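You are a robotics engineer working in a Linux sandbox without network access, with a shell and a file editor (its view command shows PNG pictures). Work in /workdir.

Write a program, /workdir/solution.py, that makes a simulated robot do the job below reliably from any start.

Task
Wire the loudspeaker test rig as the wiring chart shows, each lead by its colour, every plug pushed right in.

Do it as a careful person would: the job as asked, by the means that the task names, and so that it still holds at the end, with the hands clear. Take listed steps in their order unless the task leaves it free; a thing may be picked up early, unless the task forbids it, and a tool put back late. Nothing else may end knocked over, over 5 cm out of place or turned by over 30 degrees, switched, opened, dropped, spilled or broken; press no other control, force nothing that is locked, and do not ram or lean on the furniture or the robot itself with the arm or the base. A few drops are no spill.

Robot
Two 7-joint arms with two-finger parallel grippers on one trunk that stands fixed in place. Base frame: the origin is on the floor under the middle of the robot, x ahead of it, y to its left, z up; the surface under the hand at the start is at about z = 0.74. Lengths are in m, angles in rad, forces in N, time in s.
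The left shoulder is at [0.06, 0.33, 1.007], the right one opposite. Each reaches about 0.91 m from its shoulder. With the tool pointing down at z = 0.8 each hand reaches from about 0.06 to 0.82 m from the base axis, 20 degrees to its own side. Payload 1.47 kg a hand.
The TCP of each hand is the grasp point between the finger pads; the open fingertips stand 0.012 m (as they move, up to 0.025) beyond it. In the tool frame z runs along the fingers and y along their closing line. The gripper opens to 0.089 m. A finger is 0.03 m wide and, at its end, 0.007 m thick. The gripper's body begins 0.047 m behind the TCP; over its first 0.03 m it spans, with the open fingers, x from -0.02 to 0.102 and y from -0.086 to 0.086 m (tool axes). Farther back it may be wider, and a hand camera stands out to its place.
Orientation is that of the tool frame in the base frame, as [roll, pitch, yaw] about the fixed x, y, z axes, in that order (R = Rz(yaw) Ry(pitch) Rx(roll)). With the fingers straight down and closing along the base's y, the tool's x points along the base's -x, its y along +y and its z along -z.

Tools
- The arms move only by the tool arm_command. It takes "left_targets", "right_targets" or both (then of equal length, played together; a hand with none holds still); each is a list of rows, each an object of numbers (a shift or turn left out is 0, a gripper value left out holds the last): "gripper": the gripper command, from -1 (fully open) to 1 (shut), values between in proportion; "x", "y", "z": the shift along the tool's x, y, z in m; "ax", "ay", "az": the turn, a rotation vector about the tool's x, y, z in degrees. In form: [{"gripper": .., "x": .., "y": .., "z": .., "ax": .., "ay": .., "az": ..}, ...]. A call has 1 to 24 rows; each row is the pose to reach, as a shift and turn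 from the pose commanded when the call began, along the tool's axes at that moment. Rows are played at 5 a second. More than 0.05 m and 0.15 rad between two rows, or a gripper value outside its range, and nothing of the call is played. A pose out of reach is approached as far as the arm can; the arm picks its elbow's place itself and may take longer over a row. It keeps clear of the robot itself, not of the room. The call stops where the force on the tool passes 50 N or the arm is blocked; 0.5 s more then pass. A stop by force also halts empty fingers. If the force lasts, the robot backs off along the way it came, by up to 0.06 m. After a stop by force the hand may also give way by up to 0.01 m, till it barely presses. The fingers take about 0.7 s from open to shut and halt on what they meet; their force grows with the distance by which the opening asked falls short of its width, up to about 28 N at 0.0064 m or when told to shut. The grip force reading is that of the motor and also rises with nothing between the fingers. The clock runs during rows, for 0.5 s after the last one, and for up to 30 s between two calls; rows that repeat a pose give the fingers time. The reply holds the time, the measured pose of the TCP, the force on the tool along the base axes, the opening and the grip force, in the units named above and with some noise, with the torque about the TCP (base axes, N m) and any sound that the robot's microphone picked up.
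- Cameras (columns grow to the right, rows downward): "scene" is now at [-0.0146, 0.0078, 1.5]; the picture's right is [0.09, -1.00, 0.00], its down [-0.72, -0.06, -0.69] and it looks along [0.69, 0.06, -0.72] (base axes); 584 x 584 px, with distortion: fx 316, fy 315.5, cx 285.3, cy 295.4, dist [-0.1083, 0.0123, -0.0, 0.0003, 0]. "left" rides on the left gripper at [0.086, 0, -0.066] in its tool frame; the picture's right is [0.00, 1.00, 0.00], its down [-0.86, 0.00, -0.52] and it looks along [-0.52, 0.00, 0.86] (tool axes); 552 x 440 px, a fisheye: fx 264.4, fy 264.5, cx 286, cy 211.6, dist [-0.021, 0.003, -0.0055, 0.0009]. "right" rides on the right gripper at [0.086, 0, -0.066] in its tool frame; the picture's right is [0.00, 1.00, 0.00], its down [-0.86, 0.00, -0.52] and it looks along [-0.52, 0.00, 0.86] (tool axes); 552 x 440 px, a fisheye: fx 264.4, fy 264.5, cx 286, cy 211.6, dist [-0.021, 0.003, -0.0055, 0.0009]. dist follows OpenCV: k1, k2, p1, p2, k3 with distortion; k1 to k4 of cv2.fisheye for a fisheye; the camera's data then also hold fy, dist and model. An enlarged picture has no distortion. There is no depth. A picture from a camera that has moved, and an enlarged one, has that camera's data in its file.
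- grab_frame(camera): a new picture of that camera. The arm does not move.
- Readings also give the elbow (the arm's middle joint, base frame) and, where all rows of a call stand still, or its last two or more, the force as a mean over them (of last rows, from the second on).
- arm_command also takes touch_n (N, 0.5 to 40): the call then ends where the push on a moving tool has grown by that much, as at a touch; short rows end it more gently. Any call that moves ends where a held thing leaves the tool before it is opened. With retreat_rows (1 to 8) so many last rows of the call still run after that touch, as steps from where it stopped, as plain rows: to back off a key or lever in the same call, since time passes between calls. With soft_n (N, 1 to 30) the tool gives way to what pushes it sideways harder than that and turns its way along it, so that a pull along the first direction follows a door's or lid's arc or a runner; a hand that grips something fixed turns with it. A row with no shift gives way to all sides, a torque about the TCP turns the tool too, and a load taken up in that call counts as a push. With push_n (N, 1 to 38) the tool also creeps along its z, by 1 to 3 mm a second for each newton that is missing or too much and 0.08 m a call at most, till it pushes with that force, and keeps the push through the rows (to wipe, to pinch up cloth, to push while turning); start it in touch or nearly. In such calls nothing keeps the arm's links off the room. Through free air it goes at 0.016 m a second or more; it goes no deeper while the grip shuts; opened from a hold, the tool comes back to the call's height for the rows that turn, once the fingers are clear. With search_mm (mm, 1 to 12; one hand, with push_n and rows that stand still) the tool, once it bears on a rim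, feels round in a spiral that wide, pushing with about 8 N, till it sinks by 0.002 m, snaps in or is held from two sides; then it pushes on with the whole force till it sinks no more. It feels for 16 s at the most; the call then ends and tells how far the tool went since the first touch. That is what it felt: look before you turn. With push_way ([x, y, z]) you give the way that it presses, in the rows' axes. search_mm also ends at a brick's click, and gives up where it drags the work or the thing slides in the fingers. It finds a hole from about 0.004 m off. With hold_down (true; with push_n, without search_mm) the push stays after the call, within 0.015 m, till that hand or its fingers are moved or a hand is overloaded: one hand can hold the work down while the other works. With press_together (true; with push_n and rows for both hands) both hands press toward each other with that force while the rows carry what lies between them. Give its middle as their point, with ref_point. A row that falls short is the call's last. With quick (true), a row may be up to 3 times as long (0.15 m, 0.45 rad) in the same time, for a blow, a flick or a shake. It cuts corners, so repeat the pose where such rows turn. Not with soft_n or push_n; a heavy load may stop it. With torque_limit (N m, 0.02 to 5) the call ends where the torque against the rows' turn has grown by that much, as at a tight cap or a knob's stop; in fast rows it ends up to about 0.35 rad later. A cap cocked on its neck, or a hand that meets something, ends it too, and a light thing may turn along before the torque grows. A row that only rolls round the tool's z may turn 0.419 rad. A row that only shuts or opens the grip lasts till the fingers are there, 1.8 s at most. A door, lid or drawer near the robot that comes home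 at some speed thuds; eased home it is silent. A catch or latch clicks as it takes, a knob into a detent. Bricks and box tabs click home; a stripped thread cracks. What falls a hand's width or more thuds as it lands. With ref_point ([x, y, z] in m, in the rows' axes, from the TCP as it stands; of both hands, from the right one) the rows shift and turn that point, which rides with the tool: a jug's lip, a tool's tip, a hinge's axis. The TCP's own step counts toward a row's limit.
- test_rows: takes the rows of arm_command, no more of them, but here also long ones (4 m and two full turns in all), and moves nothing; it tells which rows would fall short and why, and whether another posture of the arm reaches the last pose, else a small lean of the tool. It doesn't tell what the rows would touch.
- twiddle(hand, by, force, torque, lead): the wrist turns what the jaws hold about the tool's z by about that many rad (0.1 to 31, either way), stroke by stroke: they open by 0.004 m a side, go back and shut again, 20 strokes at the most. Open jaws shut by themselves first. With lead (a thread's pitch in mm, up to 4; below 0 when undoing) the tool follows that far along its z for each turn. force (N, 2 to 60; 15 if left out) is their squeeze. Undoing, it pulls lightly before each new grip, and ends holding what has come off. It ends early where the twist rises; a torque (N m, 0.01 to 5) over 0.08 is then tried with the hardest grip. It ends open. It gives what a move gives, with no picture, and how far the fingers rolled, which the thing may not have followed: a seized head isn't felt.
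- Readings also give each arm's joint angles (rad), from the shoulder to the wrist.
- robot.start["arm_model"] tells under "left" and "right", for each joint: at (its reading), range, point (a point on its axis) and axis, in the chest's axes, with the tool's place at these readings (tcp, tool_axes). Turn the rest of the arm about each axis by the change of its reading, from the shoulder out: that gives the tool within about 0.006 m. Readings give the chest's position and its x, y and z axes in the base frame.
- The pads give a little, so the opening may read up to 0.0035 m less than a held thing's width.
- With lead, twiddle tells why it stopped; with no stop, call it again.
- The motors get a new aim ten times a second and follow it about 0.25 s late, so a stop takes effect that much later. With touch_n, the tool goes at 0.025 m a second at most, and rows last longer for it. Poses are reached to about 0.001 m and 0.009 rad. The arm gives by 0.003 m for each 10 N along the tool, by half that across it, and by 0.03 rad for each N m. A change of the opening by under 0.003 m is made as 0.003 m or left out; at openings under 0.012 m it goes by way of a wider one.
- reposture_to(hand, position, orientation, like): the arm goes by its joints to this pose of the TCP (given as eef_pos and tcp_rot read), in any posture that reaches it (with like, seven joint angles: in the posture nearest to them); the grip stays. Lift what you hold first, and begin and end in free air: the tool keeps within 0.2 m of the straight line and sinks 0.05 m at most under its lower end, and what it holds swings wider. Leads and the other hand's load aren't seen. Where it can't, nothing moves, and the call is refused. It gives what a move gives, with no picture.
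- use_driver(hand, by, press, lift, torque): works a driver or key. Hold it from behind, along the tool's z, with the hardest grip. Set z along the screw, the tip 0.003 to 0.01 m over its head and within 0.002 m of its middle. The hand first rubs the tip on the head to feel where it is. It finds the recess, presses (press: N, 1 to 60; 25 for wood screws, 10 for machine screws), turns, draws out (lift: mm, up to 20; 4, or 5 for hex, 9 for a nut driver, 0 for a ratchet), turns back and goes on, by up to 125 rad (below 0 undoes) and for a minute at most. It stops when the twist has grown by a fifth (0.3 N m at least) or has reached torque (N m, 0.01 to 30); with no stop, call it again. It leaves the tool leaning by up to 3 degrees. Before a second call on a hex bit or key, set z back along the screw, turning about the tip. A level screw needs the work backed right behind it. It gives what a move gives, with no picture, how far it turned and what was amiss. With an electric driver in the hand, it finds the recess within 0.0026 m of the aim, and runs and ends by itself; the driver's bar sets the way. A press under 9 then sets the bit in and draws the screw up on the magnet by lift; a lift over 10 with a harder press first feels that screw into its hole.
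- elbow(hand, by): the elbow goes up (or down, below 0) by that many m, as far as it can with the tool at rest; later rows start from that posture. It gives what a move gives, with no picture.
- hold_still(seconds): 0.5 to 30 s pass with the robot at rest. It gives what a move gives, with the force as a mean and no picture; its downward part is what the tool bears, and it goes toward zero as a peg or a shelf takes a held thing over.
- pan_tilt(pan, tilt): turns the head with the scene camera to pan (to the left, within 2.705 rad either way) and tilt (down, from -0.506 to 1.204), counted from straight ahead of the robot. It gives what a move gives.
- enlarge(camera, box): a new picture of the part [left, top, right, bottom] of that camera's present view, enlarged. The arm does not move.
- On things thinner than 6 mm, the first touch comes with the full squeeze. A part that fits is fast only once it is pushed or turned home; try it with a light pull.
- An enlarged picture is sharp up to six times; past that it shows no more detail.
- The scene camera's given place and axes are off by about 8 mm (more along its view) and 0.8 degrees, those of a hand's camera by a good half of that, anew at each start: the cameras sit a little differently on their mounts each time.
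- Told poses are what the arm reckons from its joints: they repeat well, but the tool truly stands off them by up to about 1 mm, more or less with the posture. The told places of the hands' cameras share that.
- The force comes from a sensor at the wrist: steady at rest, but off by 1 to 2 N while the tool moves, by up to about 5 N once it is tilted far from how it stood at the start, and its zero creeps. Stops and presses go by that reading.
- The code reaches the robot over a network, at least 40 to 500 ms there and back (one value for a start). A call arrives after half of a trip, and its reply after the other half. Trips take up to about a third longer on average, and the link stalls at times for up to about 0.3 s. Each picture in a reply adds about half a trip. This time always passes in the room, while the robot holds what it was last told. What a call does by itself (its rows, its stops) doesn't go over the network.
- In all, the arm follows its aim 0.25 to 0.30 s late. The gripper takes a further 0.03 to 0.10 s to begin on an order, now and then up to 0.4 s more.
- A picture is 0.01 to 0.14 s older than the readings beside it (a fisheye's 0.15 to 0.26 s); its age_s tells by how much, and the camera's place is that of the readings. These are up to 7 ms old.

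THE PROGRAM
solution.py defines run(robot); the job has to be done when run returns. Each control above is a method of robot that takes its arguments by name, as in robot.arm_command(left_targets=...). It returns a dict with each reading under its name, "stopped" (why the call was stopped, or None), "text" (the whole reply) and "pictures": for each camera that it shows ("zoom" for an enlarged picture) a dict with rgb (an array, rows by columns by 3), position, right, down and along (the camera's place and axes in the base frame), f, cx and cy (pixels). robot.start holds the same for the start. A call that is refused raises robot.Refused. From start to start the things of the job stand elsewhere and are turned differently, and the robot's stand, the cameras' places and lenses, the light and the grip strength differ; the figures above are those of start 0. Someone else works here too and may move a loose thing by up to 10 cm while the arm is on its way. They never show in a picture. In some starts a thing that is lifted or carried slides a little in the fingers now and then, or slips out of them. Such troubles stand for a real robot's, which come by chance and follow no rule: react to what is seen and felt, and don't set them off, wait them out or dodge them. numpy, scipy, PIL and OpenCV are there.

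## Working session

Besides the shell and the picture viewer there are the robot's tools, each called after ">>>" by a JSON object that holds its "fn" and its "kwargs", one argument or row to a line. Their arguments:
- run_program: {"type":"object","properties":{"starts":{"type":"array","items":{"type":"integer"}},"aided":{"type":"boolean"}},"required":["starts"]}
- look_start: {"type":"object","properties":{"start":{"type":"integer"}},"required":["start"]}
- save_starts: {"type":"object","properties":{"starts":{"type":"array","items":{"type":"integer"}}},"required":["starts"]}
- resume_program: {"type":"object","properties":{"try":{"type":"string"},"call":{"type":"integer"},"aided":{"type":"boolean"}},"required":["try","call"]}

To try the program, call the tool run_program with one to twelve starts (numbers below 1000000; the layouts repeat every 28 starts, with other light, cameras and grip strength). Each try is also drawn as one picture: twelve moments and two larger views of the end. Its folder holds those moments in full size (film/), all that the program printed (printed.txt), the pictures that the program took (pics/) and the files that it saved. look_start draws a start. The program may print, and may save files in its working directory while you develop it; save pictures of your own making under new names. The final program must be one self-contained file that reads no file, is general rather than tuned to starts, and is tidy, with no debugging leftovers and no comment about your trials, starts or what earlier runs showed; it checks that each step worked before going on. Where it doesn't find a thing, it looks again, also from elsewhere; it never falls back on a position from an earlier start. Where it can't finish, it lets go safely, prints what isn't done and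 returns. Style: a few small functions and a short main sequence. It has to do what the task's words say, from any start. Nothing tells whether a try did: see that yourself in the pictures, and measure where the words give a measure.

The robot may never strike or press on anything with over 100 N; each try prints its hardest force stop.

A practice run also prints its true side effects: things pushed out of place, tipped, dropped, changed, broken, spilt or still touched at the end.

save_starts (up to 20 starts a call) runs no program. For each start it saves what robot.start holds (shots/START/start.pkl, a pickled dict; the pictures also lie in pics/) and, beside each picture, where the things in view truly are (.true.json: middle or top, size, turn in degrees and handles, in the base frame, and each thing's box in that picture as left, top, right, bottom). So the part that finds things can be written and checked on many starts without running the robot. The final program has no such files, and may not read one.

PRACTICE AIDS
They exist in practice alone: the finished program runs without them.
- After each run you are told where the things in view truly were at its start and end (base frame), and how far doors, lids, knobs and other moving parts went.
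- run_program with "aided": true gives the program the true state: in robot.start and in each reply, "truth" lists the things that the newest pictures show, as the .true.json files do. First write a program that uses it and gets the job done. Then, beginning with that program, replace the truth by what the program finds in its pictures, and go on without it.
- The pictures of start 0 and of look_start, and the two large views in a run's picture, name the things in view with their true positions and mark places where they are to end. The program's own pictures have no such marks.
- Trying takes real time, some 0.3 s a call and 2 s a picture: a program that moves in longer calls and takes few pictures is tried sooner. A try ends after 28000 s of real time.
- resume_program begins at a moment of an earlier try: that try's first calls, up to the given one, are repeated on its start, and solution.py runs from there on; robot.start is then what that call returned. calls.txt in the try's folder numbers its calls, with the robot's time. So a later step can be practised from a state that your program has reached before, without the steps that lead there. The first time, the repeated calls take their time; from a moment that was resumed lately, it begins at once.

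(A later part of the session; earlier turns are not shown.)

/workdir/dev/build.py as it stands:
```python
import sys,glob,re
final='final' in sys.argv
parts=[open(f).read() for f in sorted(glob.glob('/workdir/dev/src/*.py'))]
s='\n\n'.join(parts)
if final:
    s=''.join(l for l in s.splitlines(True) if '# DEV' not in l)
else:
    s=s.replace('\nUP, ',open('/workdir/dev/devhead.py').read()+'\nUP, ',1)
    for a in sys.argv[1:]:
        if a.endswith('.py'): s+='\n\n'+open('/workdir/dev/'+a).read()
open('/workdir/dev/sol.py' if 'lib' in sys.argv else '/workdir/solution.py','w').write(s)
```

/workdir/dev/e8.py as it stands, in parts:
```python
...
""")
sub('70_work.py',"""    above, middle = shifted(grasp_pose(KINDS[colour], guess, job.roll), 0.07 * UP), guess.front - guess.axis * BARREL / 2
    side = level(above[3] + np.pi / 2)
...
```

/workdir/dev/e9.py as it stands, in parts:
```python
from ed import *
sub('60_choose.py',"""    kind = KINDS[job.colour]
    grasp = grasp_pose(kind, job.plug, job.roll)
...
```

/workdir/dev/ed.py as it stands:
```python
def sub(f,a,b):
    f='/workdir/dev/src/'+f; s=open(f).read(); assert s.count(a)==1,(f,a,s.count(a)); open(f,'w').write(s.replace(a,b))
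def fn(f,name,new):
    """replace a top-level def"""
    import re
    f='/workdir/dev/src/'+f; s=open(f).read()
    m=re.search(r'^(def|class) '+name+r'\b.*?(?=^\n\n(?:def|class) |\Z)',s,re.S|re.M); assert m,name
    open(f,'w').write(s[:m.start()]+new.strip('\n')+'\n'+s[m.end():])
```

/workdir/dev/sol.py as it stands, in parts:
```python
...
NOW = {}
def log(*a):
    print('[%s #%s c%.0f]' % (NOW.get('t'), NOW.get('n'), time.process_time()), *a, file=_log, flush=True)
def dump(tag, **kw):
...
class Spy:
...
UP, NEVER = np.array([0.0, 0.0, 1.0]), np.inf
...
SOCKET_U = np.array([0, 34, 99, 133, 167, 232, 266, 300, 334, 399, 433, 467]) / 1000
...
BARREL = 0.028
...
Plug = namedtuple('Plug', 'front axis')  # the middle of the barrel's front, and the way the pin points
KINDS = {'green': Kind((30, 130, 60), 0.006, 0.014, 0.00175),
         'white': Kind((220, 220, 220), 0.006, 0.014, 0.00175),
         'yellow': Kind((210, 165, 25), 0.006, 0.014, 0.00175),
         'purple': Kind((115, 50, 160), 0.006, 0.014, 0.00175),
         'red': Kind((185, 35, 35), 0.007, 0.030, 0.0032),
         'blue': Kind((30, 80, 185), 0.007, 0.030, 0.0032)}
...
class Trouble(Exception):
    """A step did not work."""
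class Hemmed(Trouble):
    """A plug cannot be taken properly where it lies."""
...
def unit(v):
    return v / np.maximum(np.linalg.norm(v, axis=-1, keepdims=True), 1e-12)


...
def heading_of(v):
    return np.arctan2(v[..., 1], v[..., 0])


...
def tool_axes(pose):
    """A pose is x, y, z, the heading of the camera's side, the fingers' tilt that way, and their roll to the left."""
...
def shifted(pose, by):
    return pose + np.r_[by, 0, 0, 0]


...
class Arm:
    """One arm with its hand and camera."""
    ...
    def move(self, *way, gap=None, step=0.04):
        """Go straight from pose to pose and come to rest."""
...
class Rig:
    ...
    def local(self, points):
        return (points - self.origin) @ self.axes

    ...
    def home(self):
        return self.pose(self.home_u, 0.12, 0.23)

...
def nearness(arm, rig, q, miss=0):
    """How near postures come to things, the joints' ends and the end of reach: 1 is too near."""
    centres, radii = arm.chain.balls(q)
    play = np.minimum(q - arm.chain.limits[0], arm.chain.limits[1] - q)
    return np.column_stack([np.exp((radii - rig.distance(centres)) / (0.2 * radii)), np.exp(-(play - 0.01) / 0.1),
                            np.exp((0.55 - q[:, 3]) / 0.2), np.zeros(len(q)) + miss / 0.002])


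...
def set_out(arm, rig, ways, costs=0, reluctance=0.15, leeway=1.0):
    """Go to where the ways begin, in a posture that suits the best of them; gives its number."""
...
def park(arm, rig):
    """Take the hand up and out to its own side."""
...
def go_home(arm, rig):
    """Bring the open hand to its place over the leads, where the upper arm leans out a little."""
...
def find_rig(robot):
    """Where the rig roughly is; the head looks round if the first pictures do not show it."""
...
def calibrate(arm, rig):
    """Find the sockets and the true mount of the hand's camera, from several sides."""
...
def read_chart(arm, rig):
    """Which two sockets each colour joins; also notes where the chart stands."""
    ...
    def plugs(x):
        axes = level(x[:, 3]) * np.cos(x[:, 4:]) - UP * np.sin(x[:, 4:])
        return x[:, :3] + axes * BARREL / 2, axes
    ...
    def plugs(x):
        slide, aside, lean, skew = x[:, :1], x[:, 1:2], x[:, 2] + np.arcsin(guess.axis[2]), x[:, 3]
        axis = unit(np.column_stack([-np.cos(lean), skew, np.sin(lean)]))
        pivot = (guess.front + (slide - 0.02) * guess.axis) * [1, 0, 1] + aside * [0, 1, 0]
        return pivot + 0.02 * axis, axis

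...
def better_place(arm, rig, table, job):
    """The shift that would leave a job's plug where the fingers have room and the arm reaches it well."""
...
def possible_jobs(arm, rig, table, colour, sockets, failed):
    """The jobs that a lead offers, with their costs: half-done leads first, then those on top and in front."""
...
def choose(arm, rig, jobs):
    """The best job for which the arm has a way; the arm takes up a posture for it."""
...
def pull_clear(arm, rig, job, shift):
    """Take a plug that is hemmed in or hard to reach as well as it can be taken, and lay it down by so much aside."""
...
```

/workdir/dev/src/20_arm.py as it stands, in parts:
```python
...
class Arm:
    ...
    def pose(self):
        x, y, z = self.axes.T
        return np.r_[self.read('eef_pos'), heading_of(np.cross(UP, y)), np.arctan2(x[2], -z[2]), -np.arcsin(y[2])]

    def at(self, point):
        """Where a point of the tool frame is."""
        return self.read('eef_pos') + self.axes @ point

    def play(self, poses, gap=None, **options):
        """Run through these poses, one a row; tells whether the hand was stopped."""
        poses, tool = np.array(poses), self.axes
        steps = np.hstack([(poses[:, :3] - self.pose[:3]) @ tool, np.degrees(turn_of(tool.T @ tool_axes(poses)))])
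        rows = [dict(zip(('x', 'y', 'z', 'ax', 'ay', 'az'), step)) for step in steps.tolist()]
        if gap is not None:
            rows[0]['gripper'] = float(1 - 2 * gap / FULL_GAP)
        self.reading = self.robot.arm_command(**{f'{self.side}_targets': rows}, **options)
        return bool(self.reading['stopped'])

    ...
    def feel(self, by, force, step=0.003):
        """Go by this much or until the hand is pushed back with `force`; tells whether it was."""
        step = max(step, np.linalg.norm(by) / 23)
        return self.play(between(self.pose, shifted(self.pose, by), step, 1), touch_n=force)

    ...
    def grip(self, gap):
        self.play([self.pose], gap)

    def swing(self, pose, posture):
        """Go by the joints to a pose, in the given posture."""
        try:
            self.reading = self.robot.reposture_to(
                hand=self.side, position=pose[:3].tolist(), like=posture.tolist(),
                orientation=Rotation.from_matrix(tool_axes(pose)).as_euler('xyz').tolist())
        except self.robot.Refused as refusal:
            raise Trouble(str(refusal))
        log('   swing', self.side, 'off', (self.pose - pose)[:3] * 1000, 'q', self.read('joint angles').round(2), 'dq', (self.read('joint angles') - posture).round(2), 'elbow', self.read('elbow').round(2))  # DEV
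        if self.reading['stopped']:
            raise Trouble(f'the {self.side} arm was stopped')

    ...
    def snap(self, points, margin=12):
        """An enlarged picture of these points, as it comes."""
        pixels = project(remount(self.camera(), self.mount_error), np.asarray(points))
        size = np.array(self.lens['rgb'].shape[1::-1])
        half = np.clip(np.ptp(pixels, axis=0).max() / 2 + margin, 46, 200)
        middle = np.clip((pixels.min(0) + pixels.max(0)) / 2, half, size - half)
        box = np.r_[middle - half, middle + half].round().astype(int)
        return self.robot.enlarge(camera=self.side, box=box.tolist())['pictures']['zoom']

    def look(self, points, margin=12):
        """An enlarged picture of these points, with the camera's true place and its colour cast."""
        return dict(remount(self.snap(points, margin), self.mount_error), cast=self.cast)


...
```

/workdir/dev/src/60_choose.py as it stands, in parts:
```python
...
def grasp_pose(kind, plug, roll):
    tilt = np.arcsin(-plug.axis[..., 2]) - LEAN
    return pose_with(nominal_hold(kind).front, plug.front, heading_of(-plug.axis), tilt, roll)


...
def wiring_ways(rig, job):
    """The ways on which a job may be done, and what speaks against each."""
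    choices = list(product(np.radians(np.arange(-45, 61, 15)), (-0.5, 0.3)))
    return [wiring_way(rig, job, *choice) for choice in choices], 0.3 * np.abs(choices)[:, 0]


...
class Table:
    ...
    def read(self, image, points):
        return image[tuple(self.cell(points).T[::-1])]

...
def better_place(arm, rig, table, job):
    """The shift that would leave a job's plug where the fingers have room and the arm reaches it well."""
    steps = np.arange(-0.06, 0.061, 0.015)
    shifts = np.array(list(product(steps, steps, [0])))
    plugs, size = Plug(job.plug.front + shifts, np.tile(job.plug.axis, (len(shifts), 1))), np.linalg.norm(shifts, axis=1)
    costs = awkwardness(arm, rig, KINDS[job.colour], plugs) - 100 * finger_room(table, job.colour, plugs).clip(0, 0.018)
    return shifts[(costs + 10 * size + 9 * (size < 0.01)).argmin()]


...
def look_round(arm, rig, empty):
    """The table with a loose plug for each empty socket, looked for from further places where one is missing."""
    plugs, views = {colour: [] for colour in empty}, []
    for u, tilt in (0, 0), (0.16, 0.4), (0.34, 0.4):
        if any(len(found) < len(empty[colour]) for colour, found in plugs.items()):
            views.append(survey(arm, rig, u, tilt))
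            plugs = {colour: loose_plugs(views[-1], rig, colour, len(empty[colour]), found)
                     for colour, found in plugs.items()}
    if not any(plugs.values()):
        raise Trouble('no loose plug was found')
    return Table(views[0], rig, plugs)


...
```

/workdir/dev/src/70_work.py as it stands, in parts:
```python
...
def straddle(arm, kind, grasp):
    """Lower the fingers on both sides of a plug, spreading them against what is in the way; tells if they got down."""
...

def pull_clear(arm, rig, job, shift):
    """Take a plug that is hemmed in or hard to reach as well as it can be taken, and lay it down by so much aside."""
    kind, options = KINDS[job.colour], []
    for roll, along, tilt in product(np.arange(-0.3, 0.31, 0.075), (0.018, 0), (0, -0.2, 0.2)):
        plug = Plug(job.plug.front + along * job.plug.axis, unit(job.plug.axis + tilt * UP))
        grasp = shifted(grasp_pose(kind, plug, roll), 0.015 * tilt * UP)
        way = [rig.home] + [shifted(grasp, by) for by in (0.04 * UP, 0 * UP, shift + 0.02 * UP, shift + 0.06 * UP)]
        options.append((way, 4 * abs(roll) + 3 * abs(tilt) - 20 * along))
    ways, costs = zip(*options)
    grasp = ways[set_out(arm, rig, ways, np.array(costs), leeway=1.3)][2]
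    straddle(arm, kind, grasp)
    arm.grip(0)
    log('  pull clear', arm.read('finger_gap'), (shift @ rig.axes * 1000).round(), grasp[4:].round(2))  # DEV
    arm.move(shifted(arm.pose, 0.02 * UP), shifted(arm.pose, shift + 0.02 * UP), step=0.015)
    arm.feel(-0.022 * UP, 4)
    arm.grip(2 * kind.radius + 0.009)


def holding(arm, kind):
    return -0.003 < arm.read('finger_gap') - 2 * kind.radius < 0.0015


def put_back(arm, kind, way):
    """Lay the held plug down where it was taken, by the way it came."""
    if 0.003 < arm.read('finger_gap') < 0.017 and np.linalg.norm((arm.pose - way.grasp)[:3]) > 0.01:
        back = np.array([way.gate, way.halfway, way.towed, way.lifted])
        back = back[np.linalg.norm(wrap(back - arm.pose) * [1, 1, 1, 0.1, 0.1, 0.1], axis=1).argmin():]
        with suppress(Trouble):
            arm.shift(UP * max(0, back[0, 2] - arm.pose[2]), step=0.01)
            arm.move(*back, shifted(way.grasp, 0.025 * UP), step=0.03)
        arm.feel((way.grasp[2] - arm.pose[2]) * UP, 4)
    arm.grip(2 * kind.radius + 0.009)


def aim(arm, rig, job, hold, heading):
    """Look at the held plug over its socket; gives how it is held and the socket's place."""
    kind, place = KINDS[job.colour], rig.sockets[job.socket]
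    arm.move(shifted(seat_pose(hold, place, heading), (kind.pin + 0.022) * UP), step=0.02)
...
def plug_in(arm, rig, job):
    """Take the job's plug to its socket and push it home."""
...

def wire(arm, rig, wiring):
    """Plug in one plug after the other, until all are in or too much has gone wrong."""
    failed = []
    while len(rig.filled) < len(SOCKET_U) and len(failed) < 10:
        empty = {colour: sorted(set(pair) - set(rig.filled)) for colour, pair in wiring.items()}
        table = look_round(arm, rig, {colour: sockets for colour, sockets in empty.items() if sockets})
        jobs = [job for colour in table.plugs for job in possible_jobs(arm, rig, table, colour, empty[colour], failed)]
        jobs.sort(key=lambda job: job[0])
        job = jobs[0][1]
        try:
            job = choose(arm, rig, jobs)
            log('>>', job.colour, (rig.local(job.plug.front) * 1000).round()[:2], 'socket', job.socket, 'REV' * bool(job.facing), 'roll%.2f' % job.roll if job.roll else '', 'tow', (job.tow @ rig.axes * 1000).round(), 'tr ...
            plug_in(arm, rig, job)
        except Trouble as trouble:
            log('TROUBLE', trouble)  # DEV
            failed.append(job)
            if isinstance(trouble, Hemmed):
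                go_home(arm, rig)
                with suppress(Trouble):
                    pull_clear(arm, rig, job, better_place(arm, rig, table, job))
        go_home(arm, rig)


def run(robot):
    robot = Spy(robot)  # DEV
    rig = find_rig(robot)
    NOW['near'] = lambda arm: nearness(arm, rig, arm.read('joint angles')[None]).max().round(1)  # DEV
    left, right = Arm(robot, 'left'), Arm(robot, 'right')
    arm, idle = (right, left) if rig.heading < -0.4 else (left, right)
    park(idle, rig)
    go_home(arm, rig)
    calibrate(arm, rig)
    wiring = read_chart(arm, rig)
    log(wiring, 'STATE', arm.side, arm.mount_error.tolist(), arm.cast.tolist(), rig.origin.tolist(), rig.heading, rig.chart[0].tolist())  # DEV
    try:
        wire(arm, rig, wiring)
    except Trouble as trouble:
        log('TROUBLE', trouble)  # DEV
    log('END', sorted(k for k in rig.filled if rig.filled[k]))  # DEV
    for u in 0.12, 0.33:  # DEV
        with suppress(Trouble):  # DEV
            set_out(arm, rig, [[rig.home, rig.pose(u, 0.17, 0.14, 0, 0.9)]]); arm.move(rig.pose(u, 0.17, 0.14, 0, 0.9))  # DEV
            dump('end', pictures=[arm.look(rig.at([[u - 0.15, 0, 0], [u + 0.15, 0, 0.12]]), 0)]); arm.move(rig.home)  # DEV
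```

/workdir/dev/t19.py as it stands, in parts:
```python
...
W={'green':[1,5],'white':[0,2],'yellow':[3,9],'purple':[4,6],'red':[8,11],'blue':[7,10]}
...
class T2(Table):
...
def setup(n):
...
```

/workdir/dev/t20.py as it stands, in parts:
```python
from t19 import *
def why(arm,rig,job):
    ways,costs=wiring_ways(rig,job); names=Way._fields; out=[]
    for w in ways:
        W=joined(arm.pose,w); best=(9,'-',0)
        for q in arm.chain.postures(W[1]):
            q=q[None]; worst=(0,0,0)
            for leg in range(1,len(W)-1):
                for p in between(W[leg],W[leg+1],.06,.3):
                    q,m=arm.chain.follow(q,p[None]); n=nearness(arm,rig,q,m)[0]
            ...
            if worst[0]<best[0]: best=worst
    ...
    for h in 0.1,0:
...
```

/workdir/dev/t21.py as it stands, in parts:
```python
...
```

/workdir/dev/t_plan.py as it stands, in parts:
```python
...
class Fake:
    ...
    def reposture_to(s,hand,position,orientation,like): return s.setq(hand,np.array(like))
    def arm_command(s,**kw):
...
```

```bash
cd /workdir/dev; export OMP_NUM_THREADS=1; cat > t22.py <<'EOF'
from t21 import *
sol.straddle=lambda arm,kind,grasp: arm.move(grasp)
Arm.feel=lambda *a:0
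n=0
P,rig,arm=setup(n); P={'purple':P['purple']}; rig.filled=dict.fromkeys([0,1,2,3,5,7,8,9,10,11],True)
print(rig.local(arm.chain.points[0]),rig.home_u,[(rig.local(p.front),p.axis@rig.axes) for p in P['purple']])
sol.log=lambda *a:print(*a) if 'move' not in a[0] else 0
for it in range(3):
    tb=T2(rig,P); jobs=sorted((j for c in P for j in possible_jobs(arm,rig,tb,c,W[c],[])),key=lambda j:j[0])
    try: job=choose(arm,rig,jobs); print('OK',job); break
    except Trouble as e: print(e)
    for k,job in enumerate([jobs[0][1]]):
        sh=better_place(arm,rig,tb,job); print(rig.local(job.plug.front),sh@rig.axes)
        try: pull_clear(arm,rig,job,sh)
        except Trouble as e: print(e); continue
        P['purple']=[Plug(p.front+sh,p.axis) if p is job.plug else p for p in P['purple']]
    go_home(arm,rig)
EOF
python3 t22.py | cut -c1-250
```

```text
[-0.0204 -0.4081  0.221 ] 0.22 [(array([-0.0399,  0.3176, -0.04  ]), array([-0.9934,  0.115 ,  0.    ])), (array([ 0.3715,  0.27  , -0.04  ]), array([ 0.9934, -0.115 ,  0.    ]))]
  jobs [(29.5, 'p', 372, 6, -0.12, ''), (29.7, 'p', 372, 6, -0.12, ''), (29.8, 'p', 372, 6, -0.12, ''), (32.1, 'p', 372, 6, -0.12, 'R'), (32.2, 'p', 372, 6, -0.12, 'R'), (32.3, 'p', 372, 6, -0.12, 'R'), (33.5, 'p', 372, 4, -0.12, ''), (33.7, 'p', 372
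no plug lay within reach
[ 0.3715  0.27   -0.04  ] [-0.0318 -0.053   0.    ]
the right arm has no clear way
  plan 0.02 0 of 1  {}
  jobs [(29.5, 'p', 372, 6, -0.12, ''), (29.7, 'p', 372, 6, -0.12, ''), (29.8, 'p', 372, 6, -0.12, ''), (32.1, 'p', 372, 6, -0.12, 'R'), (32.2, 'p', 372, 6, -0.12, 'R'), (32.3, 'p', 372, 6, -0.12, 'R'), (33.5, 'p', 372, 4, -0.12, ''), (33.7, 'p', 372
no plug lay within reach
[ 0.3715  0.27   -0.04  ] [-0.0318 -0.053   0.    ]
the right arm has no clear way
  plan 0.02 0 of 1  {}
  jobs [(29.5, 'p', 372, 6, -0.12, ''), (29.7, 'p', 372, 6, -0.12, ''), (29.8, 'p', 372, 6, -0.12, ''), (32.1, 'p', 372, 6, -0.12, 'R'), (32.2, 'p', 372, 6, -0.12, 'R'), (32.3, 'p', 372, 6, -0.12, 'R'), (33.5, 'p', 372, 4, -0.12, ''), (33.7, 'p', 372
no plug lay within reach
[ 0.3715  0.27   -0.04  ] [-0.0318 -0.053   0.    ]
the right arm has no clear way
  plan 0.02 0 of 1  {}
```

View /workdir/start0/pics/000_scene.png

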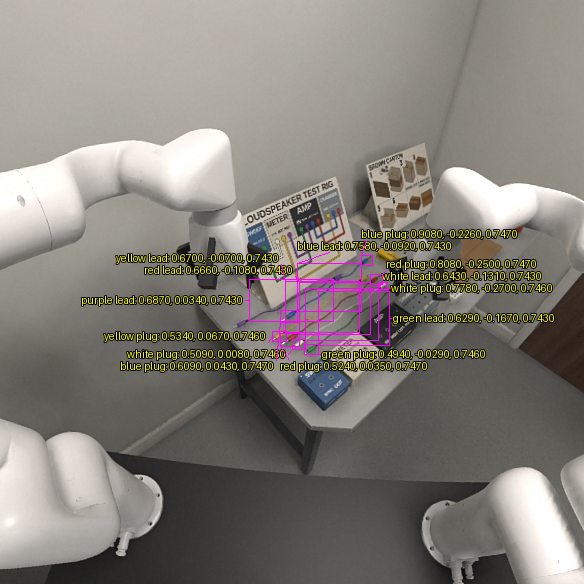

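```bash
cd /workdir/dev; export OMP_NUM_THREADS=1; cat > e10.py <<'EOF'
from ed import *
fn('70_work.py','pull_clear','''
def pull_clear(arm, rig, job, shift):
    """Take a plug as well as it can be taken and lay it down by so much aside; tells whether the arm had a way."""
    kind, options = KINDS[job.colour], []
    over = np.r_[(job.plug.front[:2] + rig.home[:2]) / 2, rig.home[2]]
    over = np.r_[over, heading_of(over - arm.chain.points[0]), 0, 0]
    for roll, along, way_round, tilt in product(np.arange(-0.3, 0.31, 0.1), (0.012, 0), (1, -1), (0, -0.2, 0.2)):
        middle, axis = job.plug.front + (along - BARREL / 2) * job.plug.axis, way_round * job.plug.axis
        grasp = grasp_pose(kind, Plug(middle + axis * BARREL / 2, unit(axis + tilt * UP)), roll)
        way = [over] + [shifted(grasp, by) for by in (0.06 * UP, 0 * UP, shift + 0.02 * UP, shift + 0.08 * UP)]
        options.append((way, 4 * abs(roll) + 3 * abs(tilt) - 20 * along))
    ways, costs = zip(*options)
    try:
        _, above, grasp, _, _ = ways[set_out(arm, rig, ways, np.array(costs), leeway=1.3)]
    except Trouble:
        return False
    with suppress(Trouble):
        arm.move(above)
        straddle(arm, kind, grasp)
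        arm.grip(0)
        log('  pull clear', arm.side, arm.read('finger_gap'), (shift @ rig.axes * 1000).round(), grasp[4:].round(2))  # DEV
        arm.move(shifted(arm.pose, 0.02 * UP), shifted(arm.pose, shift + 0.02 * UP), step=0.015)
        arm.feel(-0.022 * UP, 4)
    arm.grip(2 * kind.radius + 0.009)
    return True


def make_room(arm, idle, rig, table, jobs):
    """Pull the first of these jobs' plugs that either arm can get at to a better place."""
    moves = [(job, better_place(arm, rig, table, job)) for job in {id(job.plug): job for job in jobs}.values()]
    for helper in arm, idle:
        done = any(pull_clear(helper, rig, *move) for move in moves)
        if helper is idle or not done:
            park(helper, rig)
        if done:
            return
''')
fn('70_work.py','wire','''
def wire(arm, idle, rig, wiring):
    """Plug in one plug after the other, until all are in or too much has gone wrong."""
    failed, troubles = [], 0
    while len(rig.filled) < len(SOCKET_U) and troubles < 12:
        empty, jobs = {colour: sorted(set(pair) - set(rig.filled)) for colour, pair in wiring.items()}, []
        try:
            table = look_round(arm, rig, {colour: sockets for colour, sockets in empty.items() if sockets})
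            offers = [offer for colour in table.plugs
                      for offer in possible_jobs(arm, rig, table, colour, empty[colour], failed)]
            costs, jobs = zip(*sorted(offers, key=lambda offer: offer[0]))
            jobs = [job := choose(arm, rig, jobs, costs)]
            log('>>', job.colour, (rig.local(job.plug.front) * 1000).round()[:2], 'socket', job.socket, 'REV' * bool(job.facing), 'roll%.2f' % job.roll if job.roll else '', 'tow', (job.tow @ rig.axes * 1000).round(), 'trail', NOW.get('trail', {}).get(id(job.tow)) if len(empty[job.colour]) > 1 else '')  # DEV
            plug_in(arm, rig, job)
        except Trouble as trouble:
            log('TROUBLE', trouble)  # DEV
            failed, troubles = failed + list(jobs[:1]), troubles + 1
            if isinstance(trouble, Hemmed):
                go_home(arm, rig)
                make_room(arm, idle, rig, table, jobs)
        go_home(arm, rig)
''')
fn('70_work.py','run','''
def run(robot):
    robot = Spy(robot)  # DEV
    NOW['near'] = lambda arm: nearness(arm, rig, arm.read('joint angles')[None]).max().round(1)  # DEV
    left, right, done = Arm(robot, 'left'), Arm(robot, 'right'), {}
    try:
        rig = find_rig(robot)
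        arm, idle = (right, left) if rig.heading < -0.4 else (left, right)
        done = rig.filled
        park(idle, rig)
        go_home(arm, rig)
        calibrate(arm, rig)
        wiring = read_chart(arm, rig)
        log(wiring, 'STATE', arm.side, arm.mount_error.tolist(), arm.cast.tolist(), rig.origin.tolist(), rig.heading, rig.chart[0].tolist())  # DEV
        wire(arm, idle, rig, wiring)
    except Trouble as trouble:
        print(f'Stopped: {trouble}.')
        log('TROUBLE', trouble)  # DEV
    missing = [str(socket + 1) for socket in range(len(SOCKET_U)) if not done.get(socket)]
    print(f'Not done: no plug is right in at socket {", ".join(missing)}.' if missing else 'All plugs are in.')
    log('END', sorted(k for k in rig.filled if rig.filled[k]))  # DEV
    for u in 0.12, 0.33:  # DEV
        with suppress(Trouble):  # DEV
            set_out(arm, rig, [[rig.home, rig.pose(u, 0.17, 0.14, 0, 0.9)]]); arm.move(rig.pose(u, 0.17, 0.14, 0, 0.9))  # DEV
            dump('end', pictures=[arm.look(rig.at([[u - 0.15, 0, 0], [u + 0.15, 0, 0.12]]), 0)]); arm.move(rig.home)  # DEV
''')
fn('60_choose.py','choose','''
def choose(arm, rig, jobs, costs):
    """The best job for which the arm has a way; the arm takes up a posture for it."""
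    log('  jobs', [(round(float(c), 1), j.colour[0], round(rig.local(j.plug.front)[0] * 1000), j.socket, round(float(j.roll), 2), 'R' * bool(j.facing)) for c, j in zip(costs[:12], jobs)])  # DEV
    for leeway, first, facing in product((1, 1.5), range(0, len(jobs), 6), (0, np.pi)):
        options = [(job, way, cost + more) for job, cost in zip(jobs[first:first + 6], costs[first:])
                   if job.facing == facing for way, more in zip(*wiring_ways(rig, job))]
        with suppress(Trouble):
            if options:
                some, ways, totals = zip(*options)
                return some[set_out(arm, rig, ways, np.array(totals), leeway=leeway)]
    raise Hemmed('no plug lay within reach')
''')
sub('60_choose.py',"""    if not any(plugs.values()):
""","""    if not any(plugs.values()):
        rig.mistaken.clear()
""")
sub('60_choose.py',"steps = np.arange(-0.06, 0.061, 0.015)","steps = np.arange(-0.09, 0.091, 0.015)")
sub('20_arm.py',"""    def play(self""","""    def ask(self, control, **arguments):
        try:
            return getattr(self.robot, control)(**arguments)
        except self.robot.Refused as refusal:
            raise Trouble(str(refusal))

    def play(self""")
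sub('20_arm.py',"self.robot.arm_command(**{f'{self.side}_targets': rows}, **options)","self.ask('arm_command', **{f'{self.side}_targets': rows}, **options)")
sub('20_arm.py',"""        try:
            self.reading = self.robot.reposture_to(
                hand=self.side, position=pose[:3].tolist(), like=posture.tolist(),
                orientation=Rotation.from_matrix(tool_axes(pose)).as_euler('xyz').tolist())
        except self.robot.Refused as refusal:
            raise Trouble(str(refusal))
""","""        self.reading = self.ask('reposture_to', hand=self.side, position=pose[:3].tolist(), like=posture.tolist(),
                                orientation=Rotation.from_matrix(tool_axes(pose)).as_euler('xyz').tolist())
""")
sub('20_arm.py',"self.robot.enlarge(camera","self.ask('enlarge', camera")
EOF
python3 e10.py; python3 build.py lib
sed -i 's/job=choose(arm,rig,jobs)/job=choose(arm,rig,[j for c,j in jobs],[c for c,j in jobs])/' t19.py
cat > t22.py <<'EOF'
from t21 import *
sol.straddle=lambda arm,kind,grasp: arm.move(grasp)
Arm.feel=lambda *a:0
n,c,filled,PL=eval(sys.argv[1])
P,rig,arm=setup(n); P={c:P[c]}; rig.filled=dict.fromkeys(filled,True)
if PL: pl=rig.at([PL[0]/1e3,PL[1]/1e3,-.04]); P[c]=[Plug(pl,unit((pl-rig.sockets[PL[2]])*[1,1,0]))]
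idle=Arm(arm.robot,'left' if arm.side=='right' else 'right'); park(idle,rig)
sol.log=lambda *a:print(*a) if 'move' not in a[0] else 0
pc=sol.pull_clear
def pc2(h,rig,job,sh):
    r=pc(h,rig,job,sh); print('pull',h.side,rig.local(job.plug.front),sh@rig.axes,r)
    if r: P[c]=[Plug(p.front+sh,p.axis) if p is job.plug else p for p in P[c]]
    return r
sol.pull_clear=pc2
for it in range(3):
    tb=T2(rig,P); costs,jobs=zip(*sorted((j for c in P for j in possible_jobs(arm,rig,tb,c,[s for s in W[c] if s not in filled],[])),key=lambda j:j[0]))
    try: job=choose(arm,rig,jobs,costs); print('OK',rig.local(job.plug.front),job.socket,job.roll,job.facing,NOW.get('trail',{}).get(id(job.tow))); break
    except Trouble as e: print(e)
    make_room(arm,idle,rig,tb,jobs)
    go_home(arm,rig)
EOF
python3 t22.py '0,"purple",[0,1,2,3,5,7,8,9,10,11],0' | cut -c1-200 &  python3 t22.py '22,"green",[0,2,3,4,5,6,7,8,9,10,11],(163,125,5)' | cut -c1-200 > o2.txt; wait; cat o2.txt
```

```text
  jobs [(29.5, 'p', 372, 6, -0.12, ''), (29.7, 'p', 372, 6, -0.12, ''), (29.8, 'p', 372, 6, -0.12, ''), (32.1, 'p', 372, 6, -0.12, 'R'), (32.2, 'p', 372, 6, -0.12, 'R'), (32.3, 'p', 372, 6, -0.12, 'R'
no plug lay within reach
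pull right [ 0.3715  0.27   -0.04  ] [-0.0318 -0.053   0.    ] False
  plan 0.59 27 of 84  {25: 0.4}
  pull clear right 0.0887 [ 11. -53.   0.] [-0.23 -0.1 ]
pull right [-0.0399  0.3176 -0.04  ] [ 0.0106 -0.053   0.    ] True
  plan 1.12 1 of 4  {}
  plan 0.64 0 of 1 swing {}
   swing right off [-0. -0.  0.] q [ 1.13  0.6  -1.1   1.4   0.53  1.45  2.4 ] dq [0. 0. 0. 0. 0. 0. 0.] elbow [ 0.18 -0.18  1.24]
  plan 0.02 0 of 1  {}
  jobs [(28.7, 'p', 372, 6, -0.12, ''), (28.9, 'p', 372, 6, -0.12, ''), (29.0, 'p', 372, 6, -0.12, ''), (29.4, 'p', -29, 4, 0.0, ''), (29.6, 'p', -29, 4, 0.0, ''), (29.6, 'p', -29, 4, 0.0, ''), (31.1,
  plan 30.41 59 of 96  {25: 0.3}
OK [-0.0293  0.2646 -0.04  ] 4 0.0 0 [213. 268.]
  jobs [(13.8, 'g', 163, 1, 0.0, ''), (14.8, 'g', 163, 1, 0.0, ''), (15.8, 'g', 163, 1, 0.0, '')]
no plug lay within reach
  plan -0.21 39 of 84  {}
  pull clear left 0.0888 [ 0. 15.  0.] [-0.23  0.  ]
pull left [ 0.163  0.125 -0.04 ] [0.    0.015 0.   ] True
  plan 0.02 0 of 4  {}
  plan 0.51 0 of 1 swing {}
   swing left off [ 0. -0.  0.] q [-0.09  0.27  0.64  1.61 -0.17  1.31 -0.99] dq [0. 0. 0. 0. 0. 0. 0.] elbow [0.18 0.31 1.28]
  plan 0.02 0 of 1  {}
  jobs [(14.2, 'g', 163, 1, 0.0, ''), (15.2, 'g', 163, 1, 0.0, ''), (16.2, 'g', 163, 1, 0.0, '')]
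  plan 15.1 5 of 48  {0: 0.2, 17: 0.3, 24: 0.2}
OK [ 0.163  0.14  -0.04 ] 1 0.0 0 None
```

```bash
cd /workdir/dev; cat > e11.py <<'EOF'
from ed import *
fn('70_work.py','make_room','''
def make_room(arm, rig, table, jobs):
    """Pull the first of these jobs' plugs that the arm can get at to a better place."""
    go_home(arm, rig)
    for job in {id(job.plug): job for job in jobs}.values():
        if pull_clear(arm, rig, job, better_place(arm, rig, table, job)):
            return
''')
sub('70_work.py',"""                go_home(arm, rig)
                make_room(arm, idle, rig, table, jobs)""","""                make_room(arm, rig, table, jobs)""")
sub('70_work.py',"def wire(arm, idle, rig","def wire(arm, rig")
sub('70_work.py',"wire(arm, idle, rig, wiring)","wire(arm, rig, wiring)")
EOF
python3 e11.py; python3 build.py lib; python3 build.py; cp -r src old/v20; python3 -m pyflakes ../solution.py 2>&1 | head
```

```text
python3.13: No module named pyflakes
```

>>> {"fn": "run_program", "kwargs": {
  "starts": [56,58,74,78,61,68],
  "aided": true
}}

```text
start 56: the program ran to its end; ended at 966 s after 609 calls; force stops 0; side effects: none; picture: runs/020_start56/film.png
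truly, at the start (base frame, m): green lead middle [0.629, -0.167, 0.743]; green plug middle [0.494, -0.029, 0.746], turned -138.0 degrees; green plug middle [0.765, -0.304, 0.746], turned 47.0 degrees; white lead middle [0.643, -0.131, 0.743]; white plug middle [0.509, 0.008, 0.746], turned -139.0 degrees; white plug middle [0.778, -0.27, 0.746], turned 46.0 degrees; red lead middle [0.666, -0.108, 0.743]; red plug middle [0.524, 0.035, 0.747], turned -138.0 degrees; red plug middle [0.808, -0.25, 0.747], turned 47.0 degrees; yellow lead middle [0.67, -0.07, 0.743]; yellow plug middle [0.534, 0.067, 0.746], turned 57.0 degrees; yellow plug middle [0.807, -0.206, 0.746], turned 50.0 degrees; blue lead middle [0.758, -0.092, 0.743]; blue plug middle [0.609, 0.043, 0.747], turned -135.0 degrees; blue plug middle [0.908, -0.226, 0.747], turned 50.0 degrees; purple lead middle [0.687, 0.034, 0.743]
truly, at the end (base frame, m): green lead middle [0.436, -0.189, 0.853]; green plug middle [0.387, -0.08, 0.798], turned -78.0 degrees; green plug middle [0.526, -0.22, 0.798], turned -96.0 degrees; white lead middle [0.418, -0.093, 0.899]; white plug middle [0.363, -0.056, 0.798], turned -76.0 degrees; white plug middle [0.433, -0.126, 0.798], turned -73.0 degrees; red lead middle [0.664, -0.315, 0.891]; red plug middle [0.599, -0.292, 0.79], turned 60.0 degrees; red plug middle [0.693, -0.386, 0.79], turned -52.0 degrees; yellow lead middle [0.546, -0.258, 0.84]; yellow plug middle [0.457, -0.15, 0.798], turned -108.0 degrees; yellow plug middle [0.645, -0.338, 0.798], turned 105.0 degrees; blue lead middle [0.651, -0.349, 0.819]; blue plug middle [0.575, -0.268, 0.79], turned -106.0 degrees; blue plug middle [0.669, -0.362, 0.79], turned -140.0 degrees; purple lead middle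 [0.52, -0.246, 0.885]
All plugs are in.

start 58: the program ran to its end; ended at 1115 s after 882 calls; force stops 0; side effects: none; picture: runs/020_start58/film.png
truly, at the start (base frame, m): green lead middle [0.569, 0.122, 0.743]; green plug middle [0.376, 0.116, 0.746], turned -91.0 degrees; green plug middle [0.761, 0.131, 0.746], turned 94.0 degrees; white lead middle [0.501, 0.141, 0.743]; white plug middle [0.308, 0.134, 0.746], turned -91.0 degrees; white plug middle [0.693, 0.149, 0.746], turned 94.0 degrees; red lead middle [0.558, 0.189, 0.743]; red plug middle [0.357, 0.191, 0.747], turned -94.0 degrees; red plug middle [0.759, 0.187, 0.747], turned 92.0 degrees; yellow lead middle [0.523, 0.225, 0.743]; yellow plug middle [0.33, 0.225, 0.746], turned 102.0 degrees; yellow plug middle [0.716, 0.225, 0.746], turned 95.0 degrees; blue lead middle [0.561, 0.26, 0.743]; blue plug middle [0.36, 0.259, 0.747], turned -93.0 degrees; blue plug middle [0.762, 0.261, 0.747], turned 93.0 degrees; purple lead middle [0.517, 0.299, 0.743]
truly, at the end (base frame, m): green lead middle [0.411, -0.023, 0.835]; green plug middle [0.33, 0.017, 0.798], turned -130.0 degrees; green plug middle [0.528, 0.016, 0.804], turned -1.0 degrees; white lead middle [0.344, 0.001, 0.828]; white plug middle [0.296, 0.017, 0.798], turned -126.0 degrees; white plug middle [0.396, 0.017, 0.798], turned 35.0 degrees; red lead middle [0.7, -0.019, 0.887]; red plug middle [0.63, 0.017, 0.79], turned -90.0 degrees; red plug middle [0.763, 0.017, 0.79], turned 79.0 degrees; yellow lead middle [0.559, 0.012, 0.822]; yellow plug middle [0.429, 0.017, 0.798], turned -100.0 degrees; yellow plug middle [0.695, 0.017, 0.798], turned 75.0 degrees; blue lead middle [0.674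, -0.01, 0.891]; blue plug middle [0.596, 0.017, 0.79], turned -85.0 degrees; blue plug middle [0.729, 0.017, 0.79], turned 113.0 degrees; purple lead middle [0.493, -0.016, 0.886]
Not done: no plug is right in at socket 6.

start 74: the program ran to its end; ended at 984 s after 544 calls; force stops 0; side effects: none; picture: runs/020_start74/film.png
truly, at the start (base frame, m): green lead middle [0.502, -0.246, 0.743]; green plug middle [0.368, -0.107, 0.746], turned -138.0 degrees; green plug middle [0.637, -0.384, 0.746], turned 46.0 degrees; white lead middle [0.521, -0.218, 0.743]; white plug middle [0.385, -0.081, 0.746], turned -138.0 degrees; white plug middle [0.658, -0.354, 0.746], turned 47.0 degrees; red lead middle [0.56, -0.214, 0.743]; red plug middle [0.418, -0.071, 0.747], turned -138.0 degrees; red plug middle [0.702, -0.356, 0.747], turned 47.0 degrees; yellow lead middle [0.548, -0.159, 0.743]; yellow plug middle [0.411, -0.023, 0.746], turned 58.0 degrees; yellow plug middle [0.685, -0.295, 0.746], turned 52.0 degrees; blue lead middle [0.602, -0.172, 0.743]; blue plug middle [0.46, -0.029, 0.747], turned -139.0 degrees; blue plug middle [0.745, -0.313, 0.747], turned 48.0 degrees; purple lead middle [0.606, -0.133, 0.743]
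truly, at the end (base frame, m): green lead middle [0.342, -0.27, 0.891]; green plug middle [0.281, -0.186, 0.799], turned -122.0 degrees; green plug middle [0.421, -0.326, 0.798], turned -47.0 degrees; white lead middle [0.29, -0.223, 0.894]; white plug middle [0.256, -0.162, 0.798], turned -120.0 degrees; white plug middle [0.327, -0.232, 0.798], turned 119.0 degrees; red lead middle [0.514, -0.478, 0.88]; red plug middle [0.493, -0.398, 0.79], turned -121.0 degrees; red plug middle [0.587, -0.492, 0.79], turned 45.0 degrees; yellow lead middle [0.44, -0.362, 0.869]; yellow plug middle [0.351, -0.256, 0.798], turned -120.0 degrees; yellow plug middle [0.539, -0.444, 0.798], turned 94.0 degrees; blue lead middle [0.514, -0.442, 0.895]; blue plug middle [0.469, -0.374, 0.79], turned -121.0 degrees; blue plug middle [0.563, -0.468, 0.79], turned 86.0 degrees; purple lead middle [0.419, -0.342, 0.893]
All plugs are in.

start 78: the program ran to its end; ended at 1269 s after 734 calls; force stops 10, the hardest at 72 N; side effects: rig red lead is still touched; rig yellow lead is still touched; picture: runs/020_start78/film.png
truly, at the start (base frame, m): green lead middle [0.562, 0.065, 0.743]; green plug middle [0.373, 0.036, 0.748], turned -74.0 degrees; green plug middle [0.755, 0.064, 0.746], turned 87.0 degrees; white lead middle [0.46, 0.092, 0.743]; white plug middle [0.268, 0.085, 0.746], turned -87.0 degrees; white plug middle [0.653, 0.099, 0.746], turned 94.0 degrees; red lead middle [0.58, 0.151, 0.743]; red plug middle [0.378, 0.148, 0.747], turned -92.0 degrees; red plug middle [0.78, 0.154, 0.747], turned 93.0 degrees; yellow lead middle [0.489, 0.174, 0.743]; yellow plug middle [0.296, 0.174, 0.746], turned 103.0 degrees; yellow plug middle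 [0.682, 0.174, 0.746], turned 97.0 degrees; blue lead middle [0.547, 0.205, 0.743]; blue plug middle [0.346, 0.205, 0.747], turned -94.0 degrees; blue plug middle [0.748, 0.205, 0.747], turned 93.0 degrees; purple lead middle [0.52, 0.235, 0.743]
truly, at the end (base frame, m): green lead middle [0.574, 0.014, 0.801]; green plug middle [0.464, 0.048, 0.746], turned -81.0 degrees; white lead middle [0.354, -0.076, 0.877]; white plug middle [0.296, -0.033, 0.798], turned -129.0 degrees; white plug middle [0.395, -0.033, 0.798], turned 90.0 degrees; red lead middle [0.645, -0.009, 0.871]; red plug middle [0.63, -0.033, 0.79], turned -92.0 degrees; red plug middle [0.763, -0.033, 0.79], turned 120.0 degrees; yellow lead middle [0.567, -0.008, 0.875]; yellow plug middle [0.43, -0.033, 0.805], turned -102.0 degrees; yellow plug middle [0.694, -0.033, 0.799], turned 110.0 degrees; blue lead middle [0.673, -0.064, 0.889]; blue plug middle [0.596, -0.033, 0.79], turned -91.0 degrees; blue plug middle [0.729, -0.033, 0.79], turned 125.0 degrees; purple lead middle [0.524, -0.023, 0.9]; purple plug middle [0.463, -0.032, 0.798], turned -104.0 degrees
Stopped: the left arm has no clear way back.
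Not done: no plug is right in at socket 2, 4, 7, 10.

start 61: the program ran to its end; ended at 906 s after 590 calls; force stops 0; side effects: none; picture: runs/020_start61/film.png
truly, at the start (base frame, m): green lead middle [0.608, 0.081, 0.743]; green plug middle [0.415, 0.077, 0.746], turned -91.0 degrees; green plug middle [0.801, 0.086, 0.746], turned 93.0 degrees; white lead middle [0.475, 0.107, 0.743]; white plug middle [0.282, 0.1, 0.746], turned -90.0 degrees; white plug middle [0.668, 0.116, 0.746], turned 92.0 degrees; red lead middle [0.584, 0.143, 0.743]; red plug middle [0.383, 0.144, 0.747], turned -94.0 degrees; red plug middle [0.785, 0.142, 0.747], turned 92.0 degrees; yellow lead middle [0.523, 0.175, 0.743]; yellow plug middle [0.33, 0.175, 0.746], turned 102.0 degrees; yellow plug middle [0.716, 0.175, 0.746], turned 96.0 degrees; blue lead middle [0.547, 0.205, 0.743]; blue plug middle [0.346, 0.205, 0.747], turned -94.0 degrees; blue plug middle [0.748, 0.205, 0.747], turned 93.0 degrees; purple lead middle [0.523, 0.235, 0.743]
truly, at the end (base frame, m): green lead middle [0.4, -0.047, 0.839]; green plug middle [0.33, -0.033, 0.798], turned -140.0 degrees; green plug middle [0.528, -0.033, 0.798], turned -8.0 degrees; white lead middle [0.356, -0.079, 0.875]; white plug middle [0.296, -0.033, 0.798], turned -118.0 degrees; white plug middle [0.395, -0.033, 0.798], turned 87.0 degrees; red lead middle [0.679, -0.044, 0.837]; red plug middle [0.63, -0.033, 0.79], turned -91.0 degrees; red plug middle [0.763, -0.033, 0.79], turned -18.0 degrees; yellow lead middle [0.562, -0.059, 0.851]; yellow plug middle [0.429, -0.033, 0.798], turned -168.0 degrees; yellow plug middle [0.695, -0.033, 0.798], turned 104.0 degrees; blue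 lead middle [0.672, -0.059, 0.892]; blue plug middle [0.596, -0.033, 0.79], turned -85.0 degrees; blue plug middle [0.729, -0.033, 0.79], turned 114.0 degrees; purple lead middle [0.525, -0.059, 0.893]
All plugs are in.

start 68: the program ran to its end; ended at 819 s after 622 calls; force stops 0; side effects: none; picture: runs/020_start68/film.png
truly, at the start (base frame, m): green lead middle [0.607, 0.082, 0.743]; green plug middle [0.414, 0.081, 0.746], turned -92.0 degrees; green plug middle [0.8, 0.084, 0.746], turned 92.0 degrees; white lead middle [0.524, 0.097, 0.743]; white plug middle [0.331, 0.088, 0.746], turned -90.0 degrees; white plug middle [0.717, 0.107, 0.746], turned 95.0 degrees; red lead middle [0.6, 0.14, 0.743]; red plug middle [0.399, 0.132, 0.747], turned -91.0 degrees; red plug middle [0.801, 0.149, 0.747], turned 95.0 degrees; yellow lead middle [0.523, 0.175, 0.743]; yellow plug middle [0.33, 0.175, 0.746], turned 102.0 degrees; yellow plug middle [0.716, 0.175, 0.746], turned 96.0 degrees; blue lead middle [0.481, 0.215, 0.743]; blue plug middle [0.28, 0.223, 0.747], turned -95.0 degrees; blue plug middle [0.682, 0.208, 0.747], turned 90.0 degrees; purple lead middle [0.637, 0.251, 0.743]
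truly, at the end (base frame, m): green lead middle [0.434, -0.07, 0.877]; green plug middle [0.33, -0.033, 0.798], turned -110.0 degrees; green plug middle [0.528, -0.033, 0.798], turned 138.0 degrees; white lead middle [0.356, -0.08, 0.876]; white plug middle [0.296, -0.033, 0.798], turned -121.0 degrees; white plug middle [0.395, -0.033, 0.798], turned 133.0 degrees; red lead middle [0.7, -0.058, 0.894]; red plug middle [0.63, -0.033, 0.79], turned -76.0 degrees; red plug middle [0.763, -0.033, 0.79], turned 87.0 degrees; yellow lead middle [0.567, -0.048, 0.863]; yellow plug middle [0.429, -0.033, 0.798], turned -104.0 degrees; yellow plug middle [0.695, -0.033, 0.798], turned 125.0 degrees; blue lead middle [0.684, -0.059, 0.886]; blue plug middle [0.596, -0.033, 0.79], turned -92.0 degrees; blue plug middle [0.729, -0.033, 0.79], turned 114.0 degrees; purple lead middle [0.555, -0.035, 0.845]
All plugs are in.
```

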